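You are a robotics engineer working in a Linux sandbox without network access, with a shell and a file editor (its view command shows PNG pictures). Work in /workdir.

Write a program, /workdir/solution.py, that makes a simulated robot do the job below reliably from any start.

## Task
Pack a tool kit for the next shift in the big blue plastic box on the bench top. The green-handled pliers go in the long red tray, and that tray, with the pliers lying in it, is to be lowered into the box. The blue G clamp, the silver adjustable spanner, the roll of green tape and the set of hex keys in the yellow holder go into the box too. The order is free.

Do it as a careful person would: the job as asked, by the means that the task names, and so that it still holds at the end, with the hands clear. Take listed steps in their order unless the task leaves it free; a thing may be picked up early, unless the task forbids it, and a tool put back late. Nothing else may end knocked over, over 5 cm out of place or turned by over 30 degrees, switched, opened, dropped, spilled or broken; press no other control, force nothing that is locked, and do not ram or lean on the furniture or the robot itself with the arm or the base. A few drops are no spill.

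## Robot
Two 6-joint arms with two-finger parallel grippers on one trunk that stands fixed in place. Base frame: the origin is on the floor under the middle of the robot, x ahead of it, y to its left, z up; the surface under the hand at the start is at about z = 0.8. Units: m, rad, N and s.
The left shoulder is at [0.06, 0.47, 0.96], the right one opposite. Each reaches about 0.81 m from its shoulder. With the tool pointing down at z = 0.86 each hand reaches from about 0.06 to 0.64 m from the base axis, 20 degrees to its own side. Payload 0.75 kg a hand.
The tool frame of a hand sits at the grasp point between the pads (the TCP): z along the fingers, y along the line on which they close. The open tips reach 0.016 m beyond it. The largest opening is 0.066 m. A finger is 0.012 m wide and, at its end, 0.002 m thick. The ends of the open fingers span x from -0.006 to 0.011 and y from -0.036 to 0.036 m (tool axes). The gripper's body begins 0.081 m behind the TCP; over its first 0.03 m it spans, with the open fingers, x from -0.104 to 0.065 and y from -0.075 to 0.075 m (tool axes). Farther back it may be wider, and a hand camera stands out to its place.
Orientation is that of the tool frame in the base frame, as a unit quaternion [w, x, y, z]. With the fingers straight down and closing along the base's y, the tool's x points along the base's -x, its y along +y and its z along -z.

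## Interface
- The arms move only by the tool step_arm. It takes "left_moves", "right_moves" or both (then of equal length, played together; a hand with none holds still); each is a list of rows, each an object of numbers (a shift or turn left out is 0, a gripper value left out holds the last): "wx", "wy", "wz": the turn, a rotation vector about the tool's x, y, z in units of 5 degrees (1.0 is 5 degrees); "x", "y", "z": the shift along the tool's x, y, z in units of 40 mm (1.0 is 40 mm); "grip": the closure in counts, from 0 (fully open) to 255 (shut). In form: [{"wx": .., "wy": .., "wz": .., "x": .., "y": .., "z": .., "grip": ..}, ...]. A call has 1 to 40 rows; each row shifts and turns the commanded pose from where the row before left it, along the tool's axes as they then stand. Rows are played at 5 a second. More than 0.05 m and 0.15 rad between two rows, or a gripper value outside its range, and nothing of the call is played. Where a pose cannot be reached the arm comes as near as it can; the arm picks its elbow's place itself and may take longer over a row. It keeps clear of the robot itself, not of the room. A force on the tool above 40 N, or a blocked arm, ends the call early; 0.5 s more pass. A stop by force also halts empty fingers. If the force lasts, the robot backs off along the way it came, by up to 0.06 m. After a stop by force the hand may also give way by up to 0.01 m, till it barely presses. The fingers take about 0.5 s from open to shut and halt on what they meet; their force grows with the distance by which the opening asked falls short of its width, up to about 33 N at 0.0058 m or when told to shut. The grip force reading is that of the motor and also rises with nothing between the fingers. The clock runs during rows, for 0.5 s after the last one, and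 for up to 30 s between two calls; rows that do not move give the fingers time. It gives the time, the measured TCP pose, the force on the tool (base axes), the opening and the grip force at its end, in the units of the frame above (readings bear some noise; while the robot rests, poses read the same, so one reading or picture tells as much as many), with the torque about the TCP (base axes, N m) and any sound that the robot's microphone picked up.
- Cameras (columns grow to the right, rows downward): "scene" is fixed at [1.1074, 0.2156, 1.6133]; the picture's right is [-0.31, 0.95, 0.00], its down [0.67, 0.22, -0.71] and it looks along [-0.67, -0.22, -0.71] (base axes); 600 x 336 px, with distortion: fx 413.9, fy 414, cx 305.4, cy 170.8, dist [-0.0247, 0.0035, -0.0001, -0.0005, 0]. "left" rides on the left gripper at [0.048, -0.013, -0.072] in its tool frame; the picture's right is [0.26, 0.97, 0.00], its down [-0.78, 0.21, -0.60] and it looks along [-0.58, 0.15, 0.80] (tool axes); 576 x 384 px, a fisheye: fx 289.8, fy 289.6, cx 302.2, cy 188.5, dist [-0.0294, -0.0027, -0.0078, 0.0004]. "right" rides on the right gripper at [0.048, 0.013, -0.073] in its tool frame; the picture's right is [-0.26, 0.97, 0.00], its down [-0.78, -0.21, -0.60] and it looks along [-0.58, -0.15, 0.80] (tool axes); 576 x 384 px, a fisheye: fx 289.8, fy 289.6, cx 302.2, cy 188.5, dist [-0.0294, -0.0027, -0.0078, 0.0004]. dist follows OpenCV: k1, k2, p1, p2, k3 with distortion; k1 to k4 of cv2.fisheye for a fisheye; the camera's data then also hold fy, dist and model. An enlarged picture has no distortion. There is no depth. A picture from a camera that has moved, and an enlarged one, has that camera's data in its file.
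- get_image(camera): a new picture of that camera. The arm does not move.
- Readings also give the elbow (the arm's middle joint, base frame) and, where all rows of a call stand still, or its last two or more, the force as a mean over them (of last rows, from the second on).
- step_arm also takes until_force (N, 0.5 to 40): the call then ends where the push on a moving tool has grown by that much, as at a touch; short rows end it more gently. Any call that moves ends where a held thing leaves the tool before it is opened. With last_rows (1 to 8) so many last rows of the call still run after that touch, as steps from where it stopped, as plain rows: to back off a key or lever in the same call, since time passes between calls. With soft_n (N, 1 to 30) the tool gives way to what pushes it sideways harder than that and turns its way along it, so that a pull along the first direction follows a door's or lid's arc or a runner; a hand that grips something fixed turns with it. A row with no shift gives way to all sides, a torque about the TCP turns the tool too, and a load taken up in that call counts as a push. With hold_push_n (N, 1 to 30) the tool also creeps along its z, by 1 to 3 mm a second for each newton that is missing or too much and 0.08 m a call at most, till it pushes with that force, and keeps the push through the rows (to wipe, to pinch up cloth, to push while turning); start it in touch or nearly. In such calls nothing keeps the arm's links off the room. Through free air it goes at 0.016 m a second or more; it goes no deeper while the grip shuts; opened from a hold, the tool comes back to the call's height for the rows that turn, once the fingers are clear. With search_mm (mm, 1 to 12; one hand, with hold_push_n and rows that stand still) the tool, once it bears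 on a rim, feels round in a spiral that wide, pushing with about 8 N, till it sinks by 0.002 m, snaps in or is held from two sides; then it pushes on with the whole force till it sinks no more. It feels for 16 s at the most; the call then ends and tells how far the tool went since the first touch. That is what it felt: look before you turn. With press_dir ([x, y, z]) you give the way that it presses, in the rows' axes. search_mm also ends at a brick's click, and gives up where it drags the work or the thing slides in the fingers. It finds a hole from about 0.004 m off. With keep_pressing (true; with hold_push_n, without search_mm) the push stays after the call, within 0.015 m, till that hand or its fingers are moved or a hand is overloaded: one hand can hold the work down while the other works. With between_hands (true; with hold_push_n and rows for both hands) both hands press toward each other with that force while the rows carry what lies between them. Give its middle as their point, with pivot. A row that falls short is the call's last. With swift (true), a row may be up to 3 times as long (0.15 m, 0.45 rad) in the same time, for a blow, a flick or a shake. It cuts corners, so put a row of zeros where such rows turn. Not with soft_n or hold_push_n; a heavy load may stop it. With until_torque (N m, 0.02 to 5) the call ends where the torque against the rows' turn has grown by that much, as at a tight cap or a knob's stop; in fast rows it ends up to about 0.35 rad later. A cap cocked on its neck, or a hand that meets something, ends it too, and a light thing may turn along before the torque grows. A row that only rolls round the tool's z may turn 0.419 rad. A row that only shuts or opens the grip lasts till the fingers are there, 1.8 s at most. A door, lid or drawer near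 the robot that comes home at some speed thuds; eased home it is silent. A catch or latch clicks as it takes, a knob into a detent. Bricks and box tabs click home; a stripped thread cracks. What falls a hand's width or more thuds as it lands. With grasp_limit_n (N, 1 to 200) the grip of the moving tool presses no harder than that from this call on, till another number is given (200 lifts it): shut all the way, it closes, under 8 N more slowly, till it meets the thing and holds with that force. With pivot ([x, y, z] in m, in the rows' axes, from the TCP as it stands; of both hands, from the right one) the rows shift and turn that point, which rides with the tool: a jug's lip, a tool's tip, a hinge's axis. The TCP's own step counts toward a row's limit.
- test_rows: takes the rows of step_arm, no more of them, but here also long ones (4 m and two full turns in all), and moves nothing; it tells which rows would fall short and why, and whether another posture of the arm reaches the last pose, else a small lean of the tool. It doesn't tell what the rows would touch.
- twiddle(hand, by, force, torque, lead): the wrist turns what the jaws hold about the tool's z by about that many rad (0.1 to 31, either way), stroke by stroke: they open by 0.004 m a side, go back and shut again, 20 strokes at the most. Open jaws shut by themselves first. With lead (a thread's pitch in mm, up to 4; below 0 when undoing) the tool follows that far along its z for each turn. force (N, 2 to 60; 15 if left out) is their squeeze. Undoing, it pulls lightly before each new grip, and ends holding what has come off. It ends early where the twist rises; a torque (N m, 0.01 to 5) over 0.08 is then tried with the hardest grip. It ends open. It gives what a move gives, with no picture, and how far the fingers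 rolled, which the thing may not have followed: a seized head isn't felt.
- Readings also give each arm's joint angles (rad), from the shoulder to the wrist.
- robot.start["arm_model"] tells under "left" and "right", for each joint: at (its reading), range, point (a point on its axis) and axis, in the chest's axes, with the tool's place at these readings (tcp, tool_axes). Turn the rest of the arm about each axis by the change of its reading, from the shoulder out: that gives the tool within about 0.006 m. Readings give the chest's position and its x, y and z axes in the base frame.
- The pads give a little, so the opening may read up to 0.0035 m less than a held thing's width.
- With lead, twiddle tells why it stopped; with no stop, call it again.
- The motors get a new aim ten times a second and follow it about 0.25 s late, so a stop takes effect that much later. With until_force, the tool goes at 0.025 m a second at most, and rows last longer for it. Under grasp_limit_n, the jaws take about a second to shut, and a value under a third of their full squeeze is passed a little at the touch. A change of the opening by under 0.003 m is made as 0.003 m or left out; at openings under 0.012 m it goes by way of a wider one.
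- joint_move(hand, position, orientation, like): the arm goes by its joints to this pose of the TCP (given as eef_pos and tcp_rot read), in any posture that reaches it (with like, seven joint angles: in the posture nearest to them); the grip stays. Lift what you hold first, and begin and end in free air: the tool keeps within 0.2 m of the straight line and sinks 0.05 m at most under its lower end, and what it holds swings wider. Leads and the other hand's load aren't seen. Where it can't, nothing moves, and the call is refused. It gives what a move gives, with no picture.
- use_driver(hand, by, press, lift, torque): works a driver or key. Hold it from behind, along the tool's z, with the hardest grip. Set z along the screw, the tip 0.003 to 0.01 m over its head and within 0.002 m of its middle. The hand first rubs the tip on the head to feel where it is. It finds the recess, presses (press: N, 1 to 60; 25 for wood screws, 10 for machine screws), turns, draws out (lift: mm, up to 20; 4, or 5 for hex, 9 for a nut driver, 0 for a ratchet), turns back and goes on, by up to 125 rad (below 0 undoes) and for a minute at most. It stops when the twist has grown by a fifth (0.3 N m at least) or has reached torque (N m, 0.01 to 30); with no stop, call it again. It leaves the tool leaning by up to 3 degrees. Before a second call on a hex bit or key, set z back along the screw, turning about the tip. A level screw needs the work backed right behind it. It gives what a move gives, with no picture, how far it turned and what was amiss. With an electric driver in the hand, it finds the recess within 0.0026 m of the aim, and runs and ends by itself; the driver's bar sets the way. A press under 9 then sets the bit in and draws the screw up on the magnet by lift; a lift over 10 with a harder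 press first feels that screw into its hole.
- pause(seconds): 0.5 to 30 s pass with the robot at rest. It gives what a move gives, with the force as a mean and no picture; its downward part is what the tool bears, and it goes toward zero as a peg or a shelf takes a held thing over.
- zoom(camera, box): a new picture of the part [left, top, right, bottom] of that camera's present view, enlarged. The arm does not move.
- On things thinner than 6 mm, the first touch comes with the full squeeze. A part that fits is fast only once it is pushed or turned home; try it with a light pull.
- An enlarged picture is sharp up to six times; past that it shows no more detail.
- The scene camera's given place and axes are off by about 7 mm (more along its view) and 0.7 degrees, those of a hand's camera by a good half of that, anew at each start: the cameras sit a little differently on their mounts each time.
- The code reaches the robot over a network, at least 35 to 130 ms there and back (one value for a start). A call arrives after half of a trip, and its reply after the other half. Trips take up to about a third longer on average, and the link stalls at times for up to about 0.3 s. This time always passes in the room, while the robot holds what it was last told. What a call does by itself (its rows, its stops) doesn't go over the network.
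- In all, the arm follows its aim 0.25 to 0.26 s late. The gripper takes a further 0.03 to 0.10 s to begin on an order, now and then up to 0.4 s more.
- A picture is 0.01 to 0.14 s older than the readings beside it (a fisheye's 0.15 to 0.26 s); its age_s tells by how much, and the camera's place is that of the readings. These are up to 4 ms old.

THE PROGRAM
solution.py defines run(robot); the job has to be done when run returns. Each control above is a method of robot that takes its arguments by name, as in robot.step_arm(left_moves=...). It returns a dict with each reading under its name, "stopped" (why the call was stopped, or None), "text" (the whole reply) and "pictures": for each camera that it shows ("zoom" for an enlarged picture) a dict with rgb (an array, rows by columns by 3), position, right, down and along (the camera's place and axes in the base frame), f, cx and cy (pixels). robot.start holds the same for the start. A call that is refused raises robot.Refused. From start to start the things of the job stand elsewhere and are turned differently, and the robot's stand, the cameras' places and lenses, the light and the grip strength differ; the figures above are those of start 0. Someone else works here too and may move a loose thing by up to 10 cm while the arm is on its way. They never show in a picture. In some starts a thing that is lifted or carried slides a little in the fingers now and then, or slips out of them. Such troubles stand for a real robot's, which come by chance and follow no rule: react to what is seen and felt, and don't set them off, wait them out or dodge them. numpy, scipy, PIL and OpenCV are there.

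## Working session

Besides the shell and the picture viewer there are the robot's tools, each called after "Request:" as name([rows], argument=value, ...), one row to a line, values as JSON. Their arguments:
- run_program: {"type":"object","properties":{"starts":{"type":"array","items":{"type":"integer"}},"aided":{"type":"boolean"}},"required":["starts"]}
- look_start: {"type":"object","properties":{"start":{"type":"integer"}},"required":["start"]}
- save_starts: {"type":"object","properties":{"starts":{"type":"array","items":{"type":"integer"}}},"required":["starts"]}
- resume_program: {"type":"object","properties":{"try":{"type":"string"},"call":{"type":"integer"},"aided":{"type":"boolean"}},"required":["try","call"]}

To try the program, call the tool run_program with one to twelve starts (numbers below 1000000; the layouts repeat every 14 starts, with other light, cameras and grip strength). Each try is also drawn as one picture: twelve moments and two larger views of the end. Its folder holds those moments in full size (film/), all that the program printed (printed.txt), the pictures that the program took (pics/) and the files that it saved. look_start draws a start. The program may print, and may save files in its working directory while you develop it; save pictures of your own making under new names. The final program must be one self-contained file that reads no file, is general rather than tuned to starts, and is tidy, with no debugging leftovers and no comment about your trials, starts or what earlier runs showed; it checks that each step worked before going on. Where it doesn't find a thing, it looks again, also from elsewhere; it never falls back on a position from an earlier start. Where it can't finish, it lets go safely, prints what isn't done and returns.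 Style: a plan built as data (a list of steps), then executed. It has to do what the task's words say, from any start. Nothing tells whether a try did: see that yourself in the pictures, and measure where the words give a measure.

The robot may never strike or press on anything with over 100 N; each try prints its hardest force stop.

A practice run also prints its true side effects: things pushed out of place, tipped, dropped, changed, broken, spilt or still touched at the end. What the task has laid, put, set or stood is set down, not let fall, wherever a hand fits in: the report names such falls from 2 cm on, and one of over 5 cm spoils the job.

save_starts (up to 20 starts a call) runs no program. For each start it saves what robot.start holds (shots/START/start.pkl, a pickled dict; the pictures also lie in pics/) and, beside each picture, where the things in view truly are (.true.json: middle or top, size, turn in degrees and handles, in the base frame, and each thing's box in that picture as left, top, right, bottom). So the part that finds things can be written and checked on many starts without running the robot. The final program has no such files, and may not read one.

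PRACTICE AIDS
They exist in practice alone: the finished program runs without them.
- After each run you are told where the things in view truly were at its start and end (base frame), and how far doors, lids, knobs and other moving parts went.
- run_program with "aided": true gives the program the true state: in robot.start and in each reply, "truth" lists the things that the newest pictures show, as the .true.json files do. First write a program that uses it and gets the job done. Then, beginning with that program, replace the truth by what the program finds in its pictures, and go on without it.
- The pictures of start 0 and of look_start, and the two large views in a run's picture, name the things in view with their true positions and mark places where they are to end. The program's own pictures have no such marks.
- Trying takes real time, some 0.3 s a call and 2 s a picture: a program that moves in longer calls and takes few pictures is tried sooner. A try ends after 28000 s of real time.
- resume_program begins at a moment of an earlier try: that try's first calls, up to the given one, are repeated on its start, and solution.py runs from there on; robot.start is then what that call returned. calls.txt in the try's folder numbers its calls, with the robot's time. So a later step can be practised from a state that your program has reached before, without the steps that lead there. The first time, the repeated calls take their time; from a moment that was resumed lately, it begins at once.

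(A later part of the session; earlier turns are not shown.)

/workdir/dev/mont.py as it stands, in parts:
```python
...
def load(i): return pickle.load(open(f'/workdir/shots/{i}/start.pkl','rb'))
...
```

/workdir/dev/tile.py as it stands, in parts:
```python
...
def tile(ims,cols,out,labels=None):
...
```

```bash
cd /workdir; cat dev/p1.py
```

```text
"""Pack the tool kit into the blue box.

The things are found by matching their outlines in the pictures.  One Kalman
filter holds where they lie together with the errors of the scene camera and of
both arms, so every look with a hand camera also corrects that arm.  Grips and
places in the box are chosen together, for reach and for clearance.  The job is
the list PLAN at the end; each step is checked, and repeated if it did not hold.

Poses are 4 x 4 matrices in the base frame.  The hand frame is the tool frame
turned upright: it is the identity with the fingers down, closing along y.
"""
import itertools
from dataclasses import dataclass, field, replace

import cv2
import numpy as np
from numpy.linalg import inv, norm
from scipy import ndimage
from scipy.spatial.transform import Rotation

MM = 0.001
DEG = np.pi / 180
BENCH = 0.8                                 # height of the bench top
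WORK_AREA = ((0.17, 0.92), (-0.70, 0.78))   # x and y range in which things are sought
SIDES = ("left", "right")


# ---------------------------------------------------------------- geometry

def turn(vector):
    return Rotation.from_rotvec(vector).as_matrix()


def frame(rotation=np.eye(3), at=(0, 0, 0)):
    pose = np.eye(4)
    pose[:3, :3], pose[:3, 3] = rotation, at
    return pose


def shift(x=0.0, y=0.0, z=0.0):
    return frame(at=(x, y, z))


def flat(x, y, yaw, z=0.0):
    return frame(turn([0, 0, yaw]), (x, y, z))


def twist(vector):
    return frame(turn(vector[3:]), vector[:3])


def untwist(pose):
    return np.r_[pose[:3, 3], Rotation.from_matrix(pose[:3, :3]).as_rotvec()]


def apply(pose, points):
    return np.asarray(points) @ pose[:3, :3].T + pose[:3, 3]


def yaw_of(pose):
    """The turn about the vertical that is left when the lean is taken out."""
    return np.arctan2(pose[..., 1, 0] - pose[..., 0, 1], pose[..., 0, 0] + pose[..., 1, 1])


def wrap(angle, period=2 * np.pi):
    return (angle + period / 2) % period - period / 2


def ramp(value, low, high):
    return np.clip((value - low) / (high - low), 0, 1)


# ---------------------------------------------------------------- shapes (convex parts, in mm)

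def block(xs, ys, zs):
    return np.array(list(itertools.product(xs, ys, zs)), float)


def prism(corners, zs):
    return np.array([(x, y, z) for x, y in corners for z in zs], float)


def rounded(length, width, radius, zs, at=(0, 0), steps=5):
    angles = np.concatenate([np.linspace(0, 90, steps) + 90 * k for k in range(4)]) * DEG
    centres = np.repeat([[1, 1], [-1, 1], [-1, -1], [1, -1]], steps, 0)
    centres = centres * [length / 2 - radius, width / 2 - radius] + at
    return prism(centres + radius * np.c_[np.cos(angles), np.sin(angles)], zs)


def drum(xs, y, z, radius):
    angles = np.arange(0, 360, 22.5) * DEG
    return np.array([(x, y + radius * np.cos(a), z + radius * np.sin(a)) for x in xs for a in angles])


def tube(nodes):
    """Parts along nodes of (x, y, z, level radius, upright radius)."""
    k = np.arange(60) + 0.5
    z, around = 1 - k / 30, k * np.pi * (3 - 5 ** 0.5)
    ball = 1.025 * np.c_[np.sqrt(1 - z * z) * np.cos(around), np.sqrt(1 - z * z) * np.sin(around), z]
    balls = [np.array(node[:3]) + ball * (node[3], node[3], node[4]) for node in nodes]
    return [np.vstack(pair) for pair in zip(balls, balls[1:])]


def bend(x, y, radius, start):
    return [(x + radius * np.cos(a), y + radius * np.sin(a)) for a in (start - np.arange(0, 91, 30)) * DEG]


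def mirrored(parts):
    return [part * [1, -1, 1] for part in parts]


def both_sides(parts):
    return parts + mirrored(parts)


def metres(parts):
    return [part * MM for part in parts]


def walk(loop, step):
    """Evenly spaced points round a closed polygon, and its direction at each."""
    sides = np.roll(loop, -1, 0) - loop
    lengths = norm(sides, axis=1) + 1e-12
    ends = np.r_[0, np.cumsum(lengths)]
    along = np.arange(min(step, ends[-1]) / 2, ends[-1], step)
    k = np.searchsorted(ends, along) - 1
    ways = sides[k] / lengths[k, None]
    return loop[k] + ways * (along - ends[k])[:, None], ways


def hull(points, seen_as=None):
    plane = points[:, :2] if seen_as is None else seen_as
    return points[cv2.convexHull(plane.astype(np.float32), returnPoints=False).ravel()]


def outline(parts, eye, step):
    """Points on the silhouette of the parts as seen from an eye above them, and its direction."""
    def cast(points):
        return (points[:, :2] - eye[:2]) / np.maximum(eye[2] - points[:, 2:], MM)

    loops = [hull(part, cast(part)) for part in parts]
    walks = [walk(loop, step) for loop in loops]
    owner = np.concatenate([np.full(len(w[0]), k) for k, w in enumerate(walks)])
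    points, ways = (np.vstack(column) for column in zip(*walks))
    along = cast(points + ways * 1e-4) - cast(points)
    along /= norm(along, axis=1, keepdims=True) + 1e-15
    outside = cast(points) + along[:, ::-1] * [1, -1] * 0.4 * MM / max(eye[2], 0.03)
    keep = np.ones(len(points), bool)
    for k, loop in enumerate(loops):
        corners = cast(loop)
        sides = np.roll(corners, -1, 0) - corners
        cross = sides[:, 0] * (outside[:, 1:] - corners[:, 1]) - sides[:, 1] * (outside[:, :1] - corners[:, 0])
        keep &= ~((cross >= 0).all(1) & (owner != k))
    return points[keep], ways[keep]


@dataclass(frozen=True)
class Grip:
    """A place to take a thing by: the pinch point and the hand's yaw in the thing's frame."""
    x: float
    y: float
    yaw: float
    width: float            # of the thing between the fingers
    opening: float          # of the fingers on the way down
    tip_height: float       # of the fingertips over what the thing lies on
    cost: float = 0.0
    pitch: float = 40.0     # largest lean about the closing line, degrees
    roll: float = 20.0      # largest lean across it, degrees


@dataclass(eq=False)
class Shape:
    """A thing as it lies in one way; its origin is under its middle."""
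    colour: str
    seen: list                                      # the parts that have this colour
    bare: list = field(default_factory=list)        # its other parts
    holes: list = field(default_factory=list)       # loops that bound the colour from within
    grips: list = field(default_factory=list)
    period: float = 2 * np.pi                       # of its symmetry about the vertical
    hollow: tuple = None                            # inner length, width and floor height

    def __post_init__(self):
        self.corners = np.vstack(self.seen + self.bare)
        self.height = self.corners[:, 2].max()
        self.footprint = hull(self.corners)[:, :2]
        self.radius = norm(self.footprint, axis=1).max()

    def contour(self, eye, step):
        pieces = [outline(self.seen, eye, step)] + [walk(hole[::-1], step) for hole in self.holes]
        return (np.vstack(column) for column in zip(*pieces))

    def turned_over(self):
        return replace(self, seen=mirrored(self.seen), bare=mirrored(self.bare),
                       grips=[replace(grip, y=-grip.y, yaw=-grip.yaw) for grip in self.grips])


BOX = Shape(
    "blue", metres([rounded(311, 411, 20, (115, 120)), rounded(298.5, 398.5, 14, (3, 115))]),
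    period=np.pi, hollow=(0.290, 0.390, 0.005))

TRAY = Shape(
    "red", metres([rounded(229.5, 64.7, 10, (3, 24.3))]),
    period=np.pi, hollow=(0.225, 0.060, 0.003))

PLIERS = Shape(
    "green",
    metres(both_sides(tube([(x, y, 8.5, r, 1.25 * r) for x, y, r in (
        (-80, 20.5, 6.5), (-60, 21, 6.5), (-40, 21, 6.5), (-15, 18.5, 6.8), (9, 14.8, 8.2))]))),
    bare=metres(both_sides([prism([(16, 0), (16, 18), (36, 11.5), (36, 0)], (3, 14)),
                            prism([(36, 0), (36, 11.5), (68, 12), (87, 5), (87, 0)], (2, 15))])),
    grips=[Grip(0.027, 0, 0, 0.030, 0.060, 0.003, pitch=20, roll=10)])

CLAMP = Shape(
    "violet",
    metres(tube([(x, y, 12, 10.5, 10) for x, y in
                 [(-36, -12)] + bend(-11, 14, 25, 180) + bend(62, 14, 25, 90) + [(87, -12)]])
           + [drum((-47, -25), -20.5, 12.5, 12), drum((74, 82), -20.5, 12.5, 11.5)]),
    bare=metres([drum((-97, 18), -20.5, 12.5, 5.5), drum((18, 27), -20.5, 12.5, 11),
                 block((-92, -86), (-50, 10), (10, 16))]),
    grips=[Grip(0.012, 0.039, 0, 0.021, 0.050, 0.003, 0.3),
           Grip(-0.036, 0.006, 90 * DEG, 0.021, 0.055, 0.003, 0.3),
           Grip(0.000, -0.0205, 0, 0.011, 0.040, 0.003, 0.3)])

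SPANNER = Shape(
    "steel",
    metres([rounded(115, 21, 10.4, (2, 9), at=(-46.5, 1)),
            prism([(0, -9.5), (0, 11.5), (42, 14.5), (42, -12.5)], (2, 9)),
            prism([(38, 7), (41, 19.5), (48, 24.7), (70, 27.6), (87, 21), (104, 3), (100, -11),
                   (88, -24), (71, -27), (58, -23.7), (46, -16)], (2, 14))]),
    grips=[Grip(0.018, 0.001, 0, 0.023, 0.055, 0.0005, roll=10)])

TAPE = Shape(
    "green", metres([rounded(62, 62, 31, (1, 19), steps=9)]),
    holes=metres([rounded(41, 41, 20.5, (19,), steps=9)]), period=0.0,
    grips=[Grip(0.024 * np.cos(a), 0.024 * np.sin(a), a + 90 * DEG, 0.0135, 0.038, 0.005, pitch=45, roll=10)
           for a in np.arange(0, 360, 30) * DEG])

HEX_KEYS = Shape(
    "yellow",
    metres(both_sides([block((-51.5, 51.5), (13, 18), (2, 27.5))]) + [block((-42, 38), (-13, 13), (2, 21.5))]),
    period=np.pi, grips=[Grip(0, 0, 0, 0.036, 0.066, 0.005, roll=30)])

HEX_KEYS_ON_SIDE = Shape(
    "yellow", metres([block((-52, 52), (-14, 14), (1, 36))]),
    period=np.pi, grips=[Grip(0, 0, 0, 0.028, 0.060, 0.002, roll=20)])

SHAPES = {
    "box": [BOX],
    "tray": [TRAY],
    "pliers": [PLIERS],
    "clamp": [CLAMP, CLAMP.turned_over()],
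    "spanner": [SPANNER, SPANNER.turned_over()],
    "tape": [TAPE],
    "hex keys": [HEX_KEYS, HEX_KEYS_ON_SIDE],
}

TIP = 0.016                 # the fingertips' depth under the TCP
FULL_OPENING = 0.066


def finger_wedges(opening):
    """The straight lower parts of both fingers, in the hand frame."""
    wedge = np.vstack([block((-8.0, 1.85), (0.07, 1.87), (-16,)),
                       block((-21.2,), (4.5, 30.7), (50,)), block((25.2,), (6.4, 18), (50,))])
    return both_sides([wedge * MM + [0, opening / 2, 0]])


def finger_blocks(opening):
    """Two blocks for each finger that cover all of it, in the hand frame."""
    lower = np.vstack([block((-8, 2), (0, 2), (-16,)), block((-21, 23), (3, 26), (40,))])
    knuckle = block((-31, 31), (3, 27), (38, 68))
    return both_sides([part * MM + [0, opening / 2, 0] for part in (lower, knuckle)])


HAND_BLOCKS = metres([
    block((-20, 25), (-75, 75), (66, 86)),          # rail
    block((-33, 38), (-75, 75), (86, 112)),         # its plate
    block((-66, -33), (-28, 28), (56, 90)),         # hand camera
    block((38, 116), (-25, 25), (95, 155)),         # bracket
    block((-32, 38), (-40, 40), (112, 215))])       # wrist


# ---------------------------------------------------------------- pictures

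def sample(image, pixels, outside=np.nan):
    grid = pixels.astype(np.float32).reshape(-1, pixels.shape[-2], 2)
    values = cv2.remap(image, grid[..., 0], grid[..., 1], cv2.INTER_LINEAR,
                       borderMode=cv2.BORDER_CONSTANT, borderValue=outside)
    return values.reshape(pixels.shape[:-1] + image.shape[2:])


class View:
    """One picture, white-balanced, with its lens and a mask of what it cannot show."""

    def __init__(self, picture, white=None):
        self.picture = picture
        self.f = picture["f"]
        axes = np.c_[picture["right"], picture["down"], picture["along"]]
        self.stated = frame(Rotation.from_matrix(axes).as_matrix(), picture["position"])
        rgb = cv2.GaussianBlur(picture["rgb"].astype(np.float32), (0, 0), 0.7)
        high, low = rgb.max(2), rgb.min(2)
        grey = (high - low < 0.25 * high) & (high > 60) & (high < 240)
        if white is None:
            white = np.median(rgb[grey], 0) if grey.sum() > 2000 else np.full(3, 140.0)
        self.white = white
        self.rgb = rgb * (white.mean() / white).astype(np.float32)
        self.blind = np.zeros(high.shape, np.float32)
        if picture.get("model") == "fisheye":
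            rows, columns = np.indices(high.shape)
            self.blind[np.hypot(columns - picture["cx"], rows - picture["cy"]) > 1.0 * self.f] = 1
        self.maps = {}

    def pixels(self, points):
        """Where points, given in the camera's frame, show in the picture."""
        x, y, z = np.moveaxis(points, -1, 0)
        model, k = self.picture.get("model"), self.picture.get("dist")
        if model == "fisheye":
            across = np.hypot(x, y) + 1e-12
            angle = np.minimum(np.arctan2(across, z), 1.45)
            gain = angle * np.polyval([k[3], k[2], k[1], k[0], 1], angle ** 2) / across
            u, v = x * gain, y * gain
        else:
            u, v = x / np.maximum(z, MM), y / np.maximum(z, MM)
            if k is not None:
                r2 = np.minimum(u * u + v * v, 2)
                gain = np.polyval([k[4], k[1], k[0], 1], r2)
                u, v = (u * gain + 2 * k[2] * u * v + k[3] * (r2 + 2 * u * u),
                        v * gain + 2 * k[3] * u * v + k[2] * (r2 + 2 * v * v))
        return np.stack([self.picture["cx"] + self.f * u,
                         self.picture["cy"] + self.picture.get("fy", self.f) * v], -1)

    def cover(self, parts, pose, margin=4):
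        """Mark as blind what these parts hide; pose is theirs in the camera's frame."""
        mask = np.zeros(self.blind.shape, np.uint8)
        for part in parts:
            points, _ = outline([part], inv(pose)[:3, 3], 2 * MM)
            if len(points) > 2:
                cv2.fillPoly(mask, [self.pixels(apply(pose, points)).round().astype(np.int32)], 1)
        self.blind = np.maximum(self.blind, cv2.dilate(mask, np.ones((2 * margin + 1,) * 2, np.uint8)))

    def colour(self, name):
        """How much each pixel has of the named colour; an edge of it is a step of about 1."""
        if name not in self.maps:
            r, g, b = cv2.split(self.rgb)
            high = self.rgb.max(2)
            scale = high + 15
            rules = {
                "green": lambda: ramp((g - np.maximum(r, b)) / scale, 0.06, 0.26),
                "red": lambda: ramp((r - np.maximum(g, b)) / scale, 0.15, 0.45) * (1 - ramp(g / (r + 1), 0.55, 0.7)),
                "yellow": lambda: ramp((np.minimum(r, 1.25 * g) - b) / scale, 0.15, 0.45) * ramp(g / (r + 1), 0.5, 0.65),
                "blue": lambda: ramp((b - r) / scale, 0.10, 0.36),
                "violet": lambda: ramp((b - np.maximum(r, g)) / scale, 0.06, 0.28),
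                "black": lambda: 1 - ramp(high / self.white.mean(), 0.25, 0.6),
                "steel": lambda: 2 * np.log(self.rgb.min(2) + 15),
            }
            self.maps[name] = rules[name]().astype(np.float32)
        return self.maps[name]

    def edges(self, colour, pose, points, ways, reach):
        """Seek the colour's edge across a contour, up to reach pixels away.

        Gives for each point the edge's distance outward, whether one was found, whether the
        point is in view, and by how many pixels it moves outward for a shift in its own frame.
        """
        at = self.pixels(apply(pose, points))
        moves = np.stack([self.pixels(apply(pose, points + axis * 1e-5)) - at for axis in np.eye(3)], 1) / 1e-5
        along = np.einsum("ni,nij->nj", ways, moves)
        out = along[:, ::-1] * [-1, 1] / (norm(along, axis=1, keepdims=True) + 1e-12)
        span = 2 if reach < 8 else 3
        steps = np.arange(-reach - span, reach + span + 1)
        line = at[:, None] + out[:, None] * steps[:, None]
        values = sample(self.colour(colour), line)
        values[~(sample(self.blind, line) < 0.5)] = np.nan
        count = 2 * reach + 1
        fall = sum(values[:, span - k:][:, :count] - values[:, span + k:][:, :count]
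                   for k in range(1, span + 1)) / span
        in_view = np.isfinite(fall[:, reach])
        fall, steps = np.nan_to_num(fall), steps[span:-span]
        best = np.argmax(np.minimum(fall, 1.2) * (1 - 0.5 * (steps / (reach + 1)) ** 2), 1)
        found = in_view & (fall[np.arange(len(at)), best] > 0.3)
        fine = steps[best, None] + np.arange(-3, 3.1, 0.5)
        rgb = sample(self.rgb, at[:, None] + out[:, None] * fine[..., None], 0)
        slope = ((rgb[:, :-2] - rgb[:, 2:]) * (rgb[:, :1] - rgb[:, -1:])).sum(2)
        slope = np.maximum(slope - 0.6 * slope.max(1, keepdims=True), 0) + 1e-9
        distance = (slope * fine[:, 1:-1]).sum(1) / slope.sum(1)
        return distance, found, in_view, np.einsum("nij,nj->ni", moves, out)


@dataclass
class Match:
    """A shape fitted into a picture."""
    pose: np.ndarray        # in the camera's frame
    information: np.ndarray  # on a twist of that pose
    support: float          # share of the contour in view that lies on an edge
    in_view: float          # share of the contour that is in view


def fit(view, colour, contour, pose, spread, reach, hidden=None, pivot=np.eye(4)):
    """Move a contour onto the picture's edges; spread is how far it may shift and turn about pivot."""
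    start = pose
    stiffness = np.diag(np.asarray(spread, float) ** -2)
    reaches = [r for r in (40, 30, 22, 16, 11, 8, 6) if r <= reach] + [5, 4, 3, 3]
    for reach in reaches:
        eye = inv(pose)[:3, 3]
        points, ways = contour(eye, max(1.5 * MM, 3 * norm(eye) / view.f))
        distance, found, in_view, gain = view.edges(colour, pose, points, ways, reach)
        if hidden is not None:
            in_view &= ~hidden(apply(pose, points))
        found &= in_view
        gain = gain @ pivot[:3, :3]
        jacobian = np.c_[gain, np.cross(apply(inv(pivot), points), gain)]
        weight = found / (1 + (3 * distance / reach) ** 2) / 1.5 ** 2
        information = jacobian.T @ (jacobian * weight[:, None])
        pull = jacobian.T @ (weight * distance) + stiffness @ untwist(inv(pose @ pivot) @ start @ pivot)
        pose = pose @ pivot @ twist(np.linalg.solve(information + stiffness, pull)) @ inv(pivot)
    slack = max(1.5, 1.2 * MM * view.f / norm(eye))
    support = (found & (np.abs(distance) < slack)).sum() / max(in_view.sum(), 1)
    return Match(pose, information, support, in_view.mean())


def candidates(view, camera, shape, level, area, hidden):
    """Likely poses of a shape lying at this level, from a top view of the area."""
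    cell = np.clip(shape.radius / 45, 1.5 * MM, 5 * MM)
    height = level + shape.height / 2
    border = shape.radius + 0.1
    xs, ys = (np.arange(low - border, high + border, cell) for low, high in area)
    ground = np.stack([*np.meshgrid(xs, ys), np.full((len(ys), len(xs)), height)], -1)
    in_camera = apply(inv(camera), ground)
    pixels = view.pixels(in_camera)
    usable = sample(view.blind, pixels) < 0.5
    if hidden is not None:
        usable &= ~hidden(in_camera.reshape(-1, 3)).reshape(usable.shape)
    top = np.where(usable, sample(view.colour(shape.colour), pixels), np.float32(np.nan))
    gx, gy = (np.nan_to_num(cv2.Sobel(top, cv2.CV_32F, *order)) / 8 for order in ((1, 0), (0, 1)))
    size = np.hypot(gx, gy) + 1e-6
    gx, gy, strength = gx / size, gy / size, ramp(size, 0.02, 0.12)
    if shape.colour == "steel":
        high = view.rgb.max(2)
        grey = ((high - view.rgb.min(2) < 0.2 * high) & (high > 0.5 * view.white.mean())).astype(np.float32)
        strength *= cv2.dilate(sample(grey, pixels, 0), np.ones((3, 3)))
        gx, gy, cue = gx * gx - gy * gy, 2 * gx * gy, strength * ramp(size, 0.05, 0.4)
    else:
        cue = np.nan_to_num(top) if shape is not BOX else np.nan_to_num(top) * 2 - 1
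    edge_field = cv2.GaussianBlur(np.dstack([gx, gy]) * strength[..., None], (0, 0), 1.3)
    cue = cv2.GaussianBlur(cue, (0, 0), shape.radius / cell / 4)
    inner = (np.abs(xs - xs.mean()) < np.ptp(area[0]) / 2 + 0.04) & \
            (np.abs(ys - ys.mean()) < np.ptp(area[1]) / 2 + 0.04)[:, None]
    cue = cue * inner
    peaks = np.argwhere((cue == ndimage.maximum_filter(cue, int(shape.radius / cell))) & (cue > 0.04))
    peaks = peaks[np.argsort(-cue[tuple(peaks.T)])][:10]
    yaws = np.arange(0, shape.period, max(5 * DEG, 0.011 / shape.radius)) if shape.period else [0.0]
    half = int((shape.radius + shape.height) / cell) + 2
    window = half + int(0.85 * shape.radius / cell)
    edge_field = np.pad(edge_field, ((window, window), (window, window), (0, 0)))
    results = []
    for row, column in peaks:
        patch = edge_field[row:row + 2 * window + 1, column:column + 2 * window + 1]
        eye = camera[:3, 3] - ground[row, column]
        scored = []
        for yaw in yaws:
            lying = flat(0, 0, yaw, -shape.height / 2)
            points, ways = shape.contour(apply(inv(lying), eye), 1.5 * cell)
            near, far = (apply(lying, p) for p in (points, points + ways * 1e-4))
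            near, far = (eye[:2] + (p[:, :2] - eye[:2]) * eye[2] / (eye[2] - p[:, 2:]) for p in (near, far))
            inward = np.arctan2(*(far - near).T[::-1]) + np.pi / 2
            inward *= 2 if shape.colour == "steel" else 1
            template = np.zeros((2 * half + 1, 2 * half + 1, 2), np.float32)
            u, v = np.clip((near / cell).round().astype(int) + half, 0, 2 * half).T
            template[v, u] = np.c_[np.cos(inward), np.sin(inward)] / len(u)
            _, score, _, (u, v) = cv2.minMaxLoc(cv2.matchTemplate(patch, template, cv2.TM_CCORR))
            x, y = ground[row, column, :2] + (np.array([u, v]) + half - window) * cell
            scored.append((score, flat(x, y, yaw, level)))
        results += sorted(scored, key=lambda item: -item[0])[:2]
    return [pose for score, pose in sorted(results, key=lambda item: -item[0])[:6] if score > 0.06]


def calibrate_mount(view, mount, opening):
    """The hand camera's true pose in the hand frame, from where it sees the fingers."""
    def contour(eye, _):
        points, ways = outline(finger_wedges(opening), eye, MM)
        straight = points[:, 2] < np.where(points[:, 0] < -0.004, 0.022, 0.042)
        return points[straight], ways[straight]

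    match = fit(view, "black", contour, inv(mount), [3.5 * MM] * 3 + [0.25 * DEG] * 3, 40, pivot=mount)
    return inv(match.pose), match.support
```

```bash
cd /workdir; cat dev/kin.py; cat dev/t1.py; cat solution.py; cat dev/tile.py; cat dev/c8.py; cat shots/0/pics/000_scene.true.json | head -80
```

```text
import numpy as np
from scipy.spatial.transform import Rotation as Rot
def rv(v): return Rot.from_rotvec(v).as_matrix()
def Rz(a): return rv([0,0,a])
def qmat(q): return Rot.from_quat([q[1],q[2],q[3],q[0]]).as_matrix()
def matq(R):
    q=Rot.from_matrix(R).as_quat(); return [float(q[3]),float(q[0]),float(q[1]),float(q[2])]
DOWN=np.diag([-1.,1,-1])
def fk(model,q,chest=(0,0,0.96)):
    R=np.eye(3); t=np.zeros(3)
    for a,p,q0,qi in zip(model['axis'],model['point'],model['at'],q):
        a=np.array(a); p=np.array(p)
        if not a.any(): continue
        Ri=rv(a/np.linalg.norm(a)*(qi-q0)); ti=p-Ri@p
        t=R@ti+t; R=R@Ri
    return R@np.array(model['tcp'])+t+chest, R@np.array(model['tool_axes']).T
def pose(r,h): return np.array(r[h+'_eef_pos']),qmat(r[h+'_tcp_rot'])
def rows_to(p0,R0,p1,R1,step=0.03,turn=0.12,grip=None):
    w=Rot.from_matrix(R0.T@R1).as_rotvec()
    n=max(1,int(np.ceil(max(np.linalg.norm(p1-p0)/step,np.linalg.norm(w)/turn))))
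    rows=[]
    for i in range(n):
        d=(R0@rv(w*i/n)).T@(p1-p0)/n/0.04; a=np.degrees(w/n)/5
        rows.append(dict(x=float(d[0]),y=float(d[1]),z=float(d[2]),wx=float(a[0]),wy=float(a[1]),wz=float(a[2])))
        if grip is not None: rows[-1]['grip']=grip
    return rows
class Bot:
    def __init__(s,robot):
        s.robot=robot; s.r=robot.start; s.log=[]
    def step(s,h,rows,**k):
        for i in range(0,len(rows),40):
            s.r=s.robot.step_arm(**{h+'_moves':rows[i:i+40]},**k)
            if s.r['stopped']: print('stopped',s.r['stopped']); break
        return s.r
    def goto(s,h,p,R,n=2,**k):
        for i in range(n):
            p0,R0=pose(s.r,h)
            s.step(h,rows_to(p0,R0,np.array(p),R,**k)+[{}]*2)
        p0,R0=pose(s.r,h)
        print(h,np.round(p,3),'err',np.round((p0-p)*1000,1),np.round(np.degrees(Rot.from_matrix(R0@R.T).as_rotvec()),1),s.r[h+'_joint angles'])
    def shot(s,tag,cam,box=None):
        r=s.robot.get_image(camera=cam) if box is None else s.robot.zoom(camera=cam,box=box)
        pic=list(r['pictures'].values())[0]
        s.log.append(dict(tag=tag,cam=cam,zoom=box,pic=pic,read={k:v for k,v in s.r.items() if k not in('pictures','text','truth')},truth=r.get('truth')))
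        return pic
def project(p,X):
    X=np.asarray(X,float); d=X-p['position']
    x,y,z=d@p['right'],d@p['down'],d@p['along']
    m=p.get('model'); k=p.get('dist')
    if m=='fisheye':
        r=np.hypot(x,y)+1e-12; th=np.arctan2(r,z); t2=th*th
        s=th*(1+t2*(k[0]+t2*(k[1]+t2*(k[2]+t2*k[3]))))/r; u,v=x*s,y*s
    else:
        u,v=x/z,y/z
        if m:
            r2=u*u+v*v; g=1+r2*(k[0]+r2*(k[1]+r2*k[4]))
            u,v=u*g+2*k[2]*u*v+k[3]*(r2+2*u*u), v*g+k[2]*(r2+2*v*v)+2*k[3]*u*v
    return np.stack([p['cx']+p['f']*u,p['cy']+p.get('fy',p['f'])*v],-1)
import sys; sys.path.insert(0,'/workdir/dev')
from p1 import *
import pickle,json,time
from tile import tile
np.set_printoptions(suppress=True,linewidth=200,precision=2)
NAMES={'parts tote':'box','pin tray':'tray','pliers':'pliers','g clamp':'clamp','adjustable spanner':'spanner','insulating tape':'tape','hex key set':'hex keys'}
def behind(boxpose,camera):
    rel=inv(boxpose)@camera; eye=rel[:3,3]
    def hidden(pc):
        p=apply(rel,pc); t=np.clip((.12-p[:,2:])/(eye[2]-p[:,2:]),0,1)
        h=np.zeros(len(p),bool)
        for s in np.linspace(0,1,5): q=p+(eye-p)*t*s; h|=(np.abs(q[:,0])<.159)&(np.abs(q[:,1])<.209)
        return h
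    return hidden
for st in map(int,sys.argv[1:]):
    s=pickle.load(open(f'/workdir/shots/{st}/start.pkl','rb'))
    T={NAMES[t['name']]:t for t in json.load(open(f'/workdir/shots/{st}/pics/000_scene.true.json'))['things'] if t['name'] in NAMES}
    v=View(s['pictures']['scene']); C=v.stated; hid=None; line=f'{st:2d} '; t0=time.time()
    for n,shapes in SHAPES.items():
        sh=shapes[0]; res=[]
        for O in candidates(v,C,sh,BENCH,WORK_AREA,hid):
            m=fit(v,sh.colour,sh.contour,inv(C)@O,[.02,.02,.008,.02,.02,.15],8,hid); P=C@m.pose
            good=norm(P[:2,3]-T[n]['centre'][:2])<.05 and (not sh.period or abs(wrap(yaw_of(P)-T[n]['yaw']*DEG,sh.period))<.2)
            res.append((m.support,m.in_view,good,P))
        g=[r for r in res if r[2]]; b=[r for r in res if not r[2]]
        f=lambda L:'%.2f/%.2f'%max(L,key=lambda r:r[0]*r[1]**.3)[:2] if L else '----/----'
        line+=f'| {n[:4]} {f(g)} x {f(b)} '
        if n=='box': hid=behind(max(res,key=lambda r:r[0])[3],C)
    print(line,round(time.time()-t0,1))
import sys; sys.path.insert(0,'/workdir/dev')
from kin import *
import pickle, io, contextlib
def run(robot):
  with contextlib.redirect_stdout(open('out.txt','w')):
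    b=Bot(robot); s=robot.start
    T={t['name']:t for t in s['truth']}
    p=s['pictures']['scene']
    def zoomon(tag,pts,pad=4):
        uv=project(p,pts); lo=uv.min(0)-pad; hi=uv.max(0)+pad
        lo=np.maximum(lo,0); hi=np.minimum(hi,[600,336])
        if (hi-lo).min()>10: b.shot(tag,'scene',[int(lo[0]),int(lo[1]),int(hi[0]),int(hi[1])])
    t=T['parts tote']
    b.goto('right',[.28,-.42,1.08],DOWN)
    b.goto('left',[.28,.42,1.08],DOWN)
    for i in(-1,1):
        for j in(-1,1):
            c=np.array(t['centre'])+Rz(np.radians(t['yaw']))@[i*.13,j*.18,0]
            zoomon('corner',[c+[0,0,.07],c-[0,0,.07],c+[0,.05,0],c-[0,.05,0]])
    b.goto('right',[.45,-.35,1.0],DOWN)
    b.goto('left',[.45,.35,1.0],DOWN)
    for g in (0,64,128,192,255):
        b.r=robot.step_arm(left_moves=[{'grip':g}],right_moves=[{'grip':g}])
        b.shot('grip%d'%g,'left'); b.shot('grip%d'%g,'right')
    b.r=robot.step_arm(left_moves=[{'grip':0}],right_moves=[{'grip':0}])
    P=np.array([.45,.35,.98])
    for yaw,lean in((0,-40),(90,0),(-90,0)):
        R=Rz(np.radians(yaw))@rv([0,np.radians(lean),0])@DOWN
        b.goto('left',P,Rz(np.radians(yaw/2))@DOWN,n=1)
        b.goto('left',P,R)
        zoomon('finger',[P+R@[x,y,z] for x in(-.03,.03) for y in(-.06,.06) for z in(-.08,.02)])
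        zoomon('hand',[P+R@[x,y,z] for x in(-.1,.07) for y in(-.08,.08) for z in(-.2,.02)])
        b.goto('left',P,DOWN,n=1)
    pickle.dump(dict(start=s,log=b.log),open('log.pkl','wb'))
import sys,cv2,numpy as np
def tile(ims,cols,out,labels=None):
    ims=[cv2.imread(i) if isinstance(i,str) else i for i in ims]
    H=max(i.shape[0] for i in ims);W=max(i.shape[1] for i in ims)
    rows=(len(ims)+cols-1)//cols
    o=np.zeros((rows*H,cols*W,3),np.uint8)
    for k,i in enumerate(ims):
        r,c=divmod(k,cols); o[r*H:r*H+i.shape[0],c*W:c*W+i.shape[1]]=i
        if labels: cv2.putText(o,str(labels[k]),(c*W+4,r*H+16),0,.5,(0,255,255),1)
    cv2.imwrite(out,o)
if __name__=='__main__':
    tile(sys.argv[3:],int(sys.argv[2]),sys.argv[1],[s.split('/')[-1] for s in sys.argv[3:]])
import sys; sys.path.insert(0,'/workdir/dev')
from vis import *
from kin import pose,DOWN
from tile import tile
import pickle,json
np.set_printoptions(suppress=True,linewidth=200,precision=2)
def finger(p,w):
    a0,a1,t0,t1,b0,b1,c0,c1,c2,c3=p/1000
    f=np.array([[a0,t0,-.016],[a0,t1,-.016],[a1,t0,-.016],[a1,t1,-.016],[b0,c0,.05],[b0,c1,.05],[b1,c2,.05],[b1,c3,.05]])+[0,w/2,0]
    return [f,f*[1,-1,1]]
p=np.array([-10,1,0,2,-20,30,3,18,3,18.])
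G=[]
for st in range(34):
    s=pickle.load(open(f'/workdir/shots/{st}/start.pkl','rb'))
    for h in('left','right'):
        v=View(s['pictures'][h]); pp,R=pose(s,h); M=inv(frame(R@DOWN,pp))@v.pose; M[:3,3]=[-.048,-.0128 if h=='left' else .0128,.0725]
        G.append(dict(views=[(v,s[h+'_width'])],M0=M,M=M.copy()))
L=pickle.load(open(f'/workdir/runs/004_start2/log.pkl','rb'))
for e in L['log']:
    if e['tag'] in('grip64','grip128','grip192'): G[4+(e['cam']=='right')]['views'].append((View(e['pic']),e['read'][e['cam']+'_width']))
def darkmap(v):
    if 'dk' not in v.maps: v.maps['dk']=(1-ramp(v.rgb.max(2)/v.white.mean(),.25,.6)).astype(np.float32)
    return v.maps['dk']
def meas(g,p,reach):
    out=[]
    for v,w in g['views']:
        T=inv(g['M']); parts=finger(p,w)
        for k,part in enumerate(parts):
            pts,dirs=outline([part],g['M'][:3,3],.001)
            keep=pts[:,2]<np.where(pts[:,0]<-.004,.022,.042); pts,dirs=pts[keep],dirs[keep]
            uv,n,d,st,seen=edges(v,darkmap(v),T,pts,dirs,reach)
            J=jac(v,apply(T,pts),n)
            # shape jacobian through barycentric weights on the nearest model edge
            best=np.full(len(pts),9.);W=np.zeros((len(pts),8))
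            for i in range(8):
                for j in range(i):
                    e=part[j]-part[i]; t=np.clip((pts-part[i])@e/(e@e+1e-18),0,1); dd=np.linalg.norm(pts-part[i]-t[:,None]*e,axis=1)
                    m=dd<best; best[m]=dd[m]; W[m]=0; W[m,i]=1-t[m]; W[m,j]=t[m]
            gw=J[:,:3]@T[:3,:3]
            S=np.stack([((W@(finger(p+np.eye(len(p))[i],w)[k]-part))*gw).sum(1) for i in range(len(p))],1)
            out.append((uv,n,d,st,J,S))
    return out
Lam=np.diag(np.repeat([.0023,.004],3)**-2.)
for reach in(24,24,20,16,12,8,6,4,4,3,3,3):
    Hs=np.eye(len(p))*.1; gs=np.zeros(len(p)); keep=[];res=[]
    for g in G:
        m=meas(g,p,reach); d,st,J,S=[np.concatenate([x[i] for x in m]) for i in(2,3,4,5)]
        w=(st>.3)/(1+(d/(reach/3))**2)/4; res+=list(np.abs(d[st>.3]))
        A=J.T@(J*w[:,None])+Lam; a=J.T@(w*d)-Lam@untwist(inv(g['M'])@g['M0']); B=J.T@(S*w[:,None])
        Hs+=S.T@(S*w[:,None])-B.T@inv(A)@B; gs+=S.T@(w*d)-B.T@inv(A)@a; keep.append((A,a,B))
    dp=np.linalg.solve(Hs,gs); p=p+dp
    for g,(A,a,B) in zip(G,keep): g['M']=g['M']@inv(twist(np.linalg.solve(A,a-B@dp)))
    print(reach,p,np.median(res))
E_=np.array([np.r_[(g['M']-g['M0'])[:3,3]*1000,np.degrees(untwist(inv(g['M0'])@g['M'])[3:])] for g in G])
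print(E_[::2].mean(0),E_[1::2].mean(0),E_.std(0),np.sqrt(np.diag(inv(A)))*1000); print(E_[[8,9,26,27]]); print(G[0]['M0'],G[1]['M0'])
ims=[]
for g,k in((G[0],0),(G[3],0),(G[9],0),(G[4],1),(G[4],2),(G[5],3)):
    m=meas(g,p,3); v=g['views'][k][0]; ims.append(overlay(v,[x[:4] for x in m[2*k:2*k+2]]))
tile(ims,3,'/workdir/dev/t.png')
{"time_s": 0.0, "things": [{"name": "pliers", "centre": [0.38, 0.388, 0.808], "size": [0.173, 0.04, 0.016], "yaw": 123.0, "tilt": 1, "foot_top_z": [0.798, 0.817], "handles": [[0.396, 0.35, 0.807]], "box": [431, 204, 490, 231]}, {"name": "pin tray", "centre": [0.538, 0.212, 0.812], "size": [0.23, 0.065, 0.025], "yaw": -174.0, "tilt": 0, "foot_top_z": [0.8, 0.825], "box": [359, 207, 397, 298]}, {"name": "parts tote", "centre": [0.44, -0.05, 0.86], "size": [0.3, 0.4, 0.12], "yaw": -90.0, "tilt": 0, "foot_top_z": [0.8, 0.92], "box": [187, 105, 364, 274]}, {"name": "g clamp", "centre": [0.415, -0.331, 0.813], "size": [0.194, 0.099, 0.027], "yaw": 5.0, "tilt": 0, "foot_top_z": [0.8, 0.827], "handles": [[0.436, -0.291, 0.81]], "box": [169, 139, 212, 192]}, {"name": "adjustable spanner", "centre": [0.464, -0.45, 0.808], "size": [0.208, 0.056, 0.015], "yaw": -170.0, "tilt": 0, "foot_top_z": [0.8, 0.815], "handles": [[0.501, -0.445, 0.805]], "box": [127, 142, 167, 198]}, {"name": "insulating tape", "centre": [0.66, -0.322, 0.809], "size": [0.062, 0.062, 0.019], "yaw": 139.0, "tilt": 0, "foot_top_z": [0.8, 0.819], "box": [132, 222, 161, 248]}, {"name": "hex key set", "centre": [0.601, 0.332, 0.814], "size": [0.105, 0.036, 0.028], "yaw": -39.0, "tilt": 0, "foot_top_z": [0.8, 0.828], "box": [405, 266, 454, 309]}]}
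```

View /workdir/start0/pics/000_scene.png

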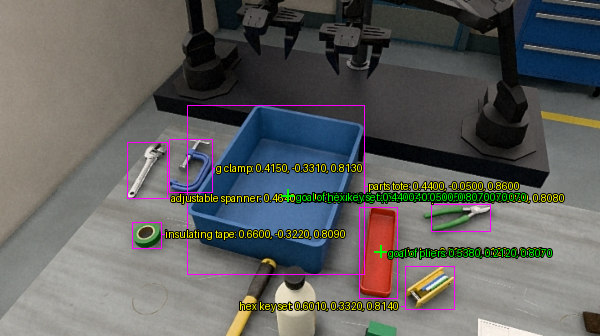

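```bash
cd /workdir/dev; cat > v3.py <<'E'
import pickle,cv2,sys
from tile import tile
L=pickle.load(open('/workdir/runs/003_start0/log.pkl','rb'))
for i,e in enumerate(L['log']): print(i,e['tag'],e['cam'],e['zoom'],e['pic']['rgb'].shape, e['read'].get(e['cam']+'_eef_pos'))
print(L['start']['arm_model']['left'])
E
python v3.py
```

```text
0 start left None (384, 576, 3) [0.2821, 0.0687, 1.1054]
1 start right None (384, 576, 3) [0.2586, -0.1318, 1.1069]
2 scene scene None (336, 600, 3) None
3 pliers scene [422, 200, 502, 239] (332, 600, 3) None
4 pin tray scene [355, 203, 402, 305] (332, 600, 3) None
5 parts tote scene [185, 102, 368, 282] (332, 600, 3) None
6 g clamp scene [157, 132, 229, 200] (332, 600, 3) None
7 adjustable spanner scene [118, 137, 176, 203] (332, 600, 3) None
8 insulating tape scene [127, 214, 170, 255] (332, 600, 3) None
9 hex key set scene [401, 263, 459, 315] (332, 600, 3) None
10 pose left None (384, 576, 3) [0.2746, 0.302, 1.0812]
11 pose left None (384, 576, 3) [0.2817, 0.2961, 1.0062]
12 pose left None (384, 576, 3) [0.3593, 0.2534, 0.9928]
13 pose left None (384, 576, 3) [0.4504, 0.2781, 1.0018]
14 pose left None (384, 576, 3) [0.4541, 0.2976, 0.988]
15 pose left None (384, 576, 3) [0.3464, 0.1244, 1.0096]
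16 pose left None (384, 576, 3) [0.3539, -0.0003, 1.0016]
17 pose left None (384, 576, 3) [0.3701, 0.0087, 1.0]
18 pose left None (384, 576, 3) [0.3958, 0.0249, 0.9995]
19 pose left None (384, 576, 3) [0.3492, 0.2965, 0.9944]
20 pose left None (384, 576, 3) [0.3472, 0.3047, 1.0049]
21 pose left None (384, 576, 3) [0.2823, 0.2986, 0.9968]
22 pose right None (384, 576, 3) [0.2749, -0.3032, 1.0781]
23 pose right None (384, 576, 3) [0.283, -0.295, 1.0049]
24 pose right None (384, 576, 3) [0.3599, -0.2501, 0.9962]
25 pose right None (384, 576, 3) [0.4504, -0.2798, 0.9985]
26 pose right None (384, 576, 3) [0.4533, -0.2999, 0.9907]
27 pose right None (384, 576, 3) [0.3495, -0.1227, 1.0077]
28 pose right None (384, 576, 3) [0.3501, -0.0006, 1.0003]
29 pose right None (384, 576, 3) [0.3743, -0.0106, 1.0022]
30 pose right None (384, 576, 3) [0.3981, -0.0266, 0.9973]
31 pose right None (384, 576, 3) [0.3475, -0.3013, 0.9934]
32 pose right None (384, 576, 3) [0.3484, -0.3003, 1.0065]
33 pose right None (384, 576, 3) [0.2826, -0.2989, 0.997]
{'at': [1.06535, 0.42185, 0.0, 0.82397, -0.00017, 1.90974, 1.0636], 'range': [[-3.05433, 3.05433], [-1.81514, 1.22173], [0.0, 0.0], [0.03491, 3.10669], [-3.05433, 3.05433], [-1.8326, 2.19911], [-3.05433, 3.05433]], 'point': [[0.06, 0.47, -0.0481], [0.06, 0.47, 0.0], [0.06, 0.47, 0.0], [0.1458, 0.315, 0.2493], [0.2376, 0.1492, 0.3132], [0.2835, 0.0663, 0.3451], [0.2828, 0.0676, 0.2404]], 'axis': [[0.0, 0.0, -1.0], [0.8749, 0.4843, 0.0], [0.0, 0.0, 0.0], [0.8749, 0.4843, 0.0], [-0.4589, 0.8291, -0.3192], [0.8749, 0.4843, 0.0001], [0.0067, -0.0124, 0.9999]], 'slides': [False, False, False, False, False, False, False], 'tcp': [0.2822, 0.0687, 0.1454], 'tool_axes': [[-1.0, 0.0007, 0.0059], [0.0008, 0.9999, 0.0124], [-0.0059, 0.0124, -0.9999]]}
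```

```bash
cd /workdir/dev; cat > v3.py <<'E'
import pickle,cv2,sys
from tile import tile
L=pickle.load(open('/workdir/runs/003_start0/log.pkl','rb'))
ims=[L['log'][i]['pic']['rgb'][...,::-1] for i in (3,6,7,9,11,13,23,25,26)]
tile(ims,3,'t.png')
E
python v3.py
```

```text
(no output)
```

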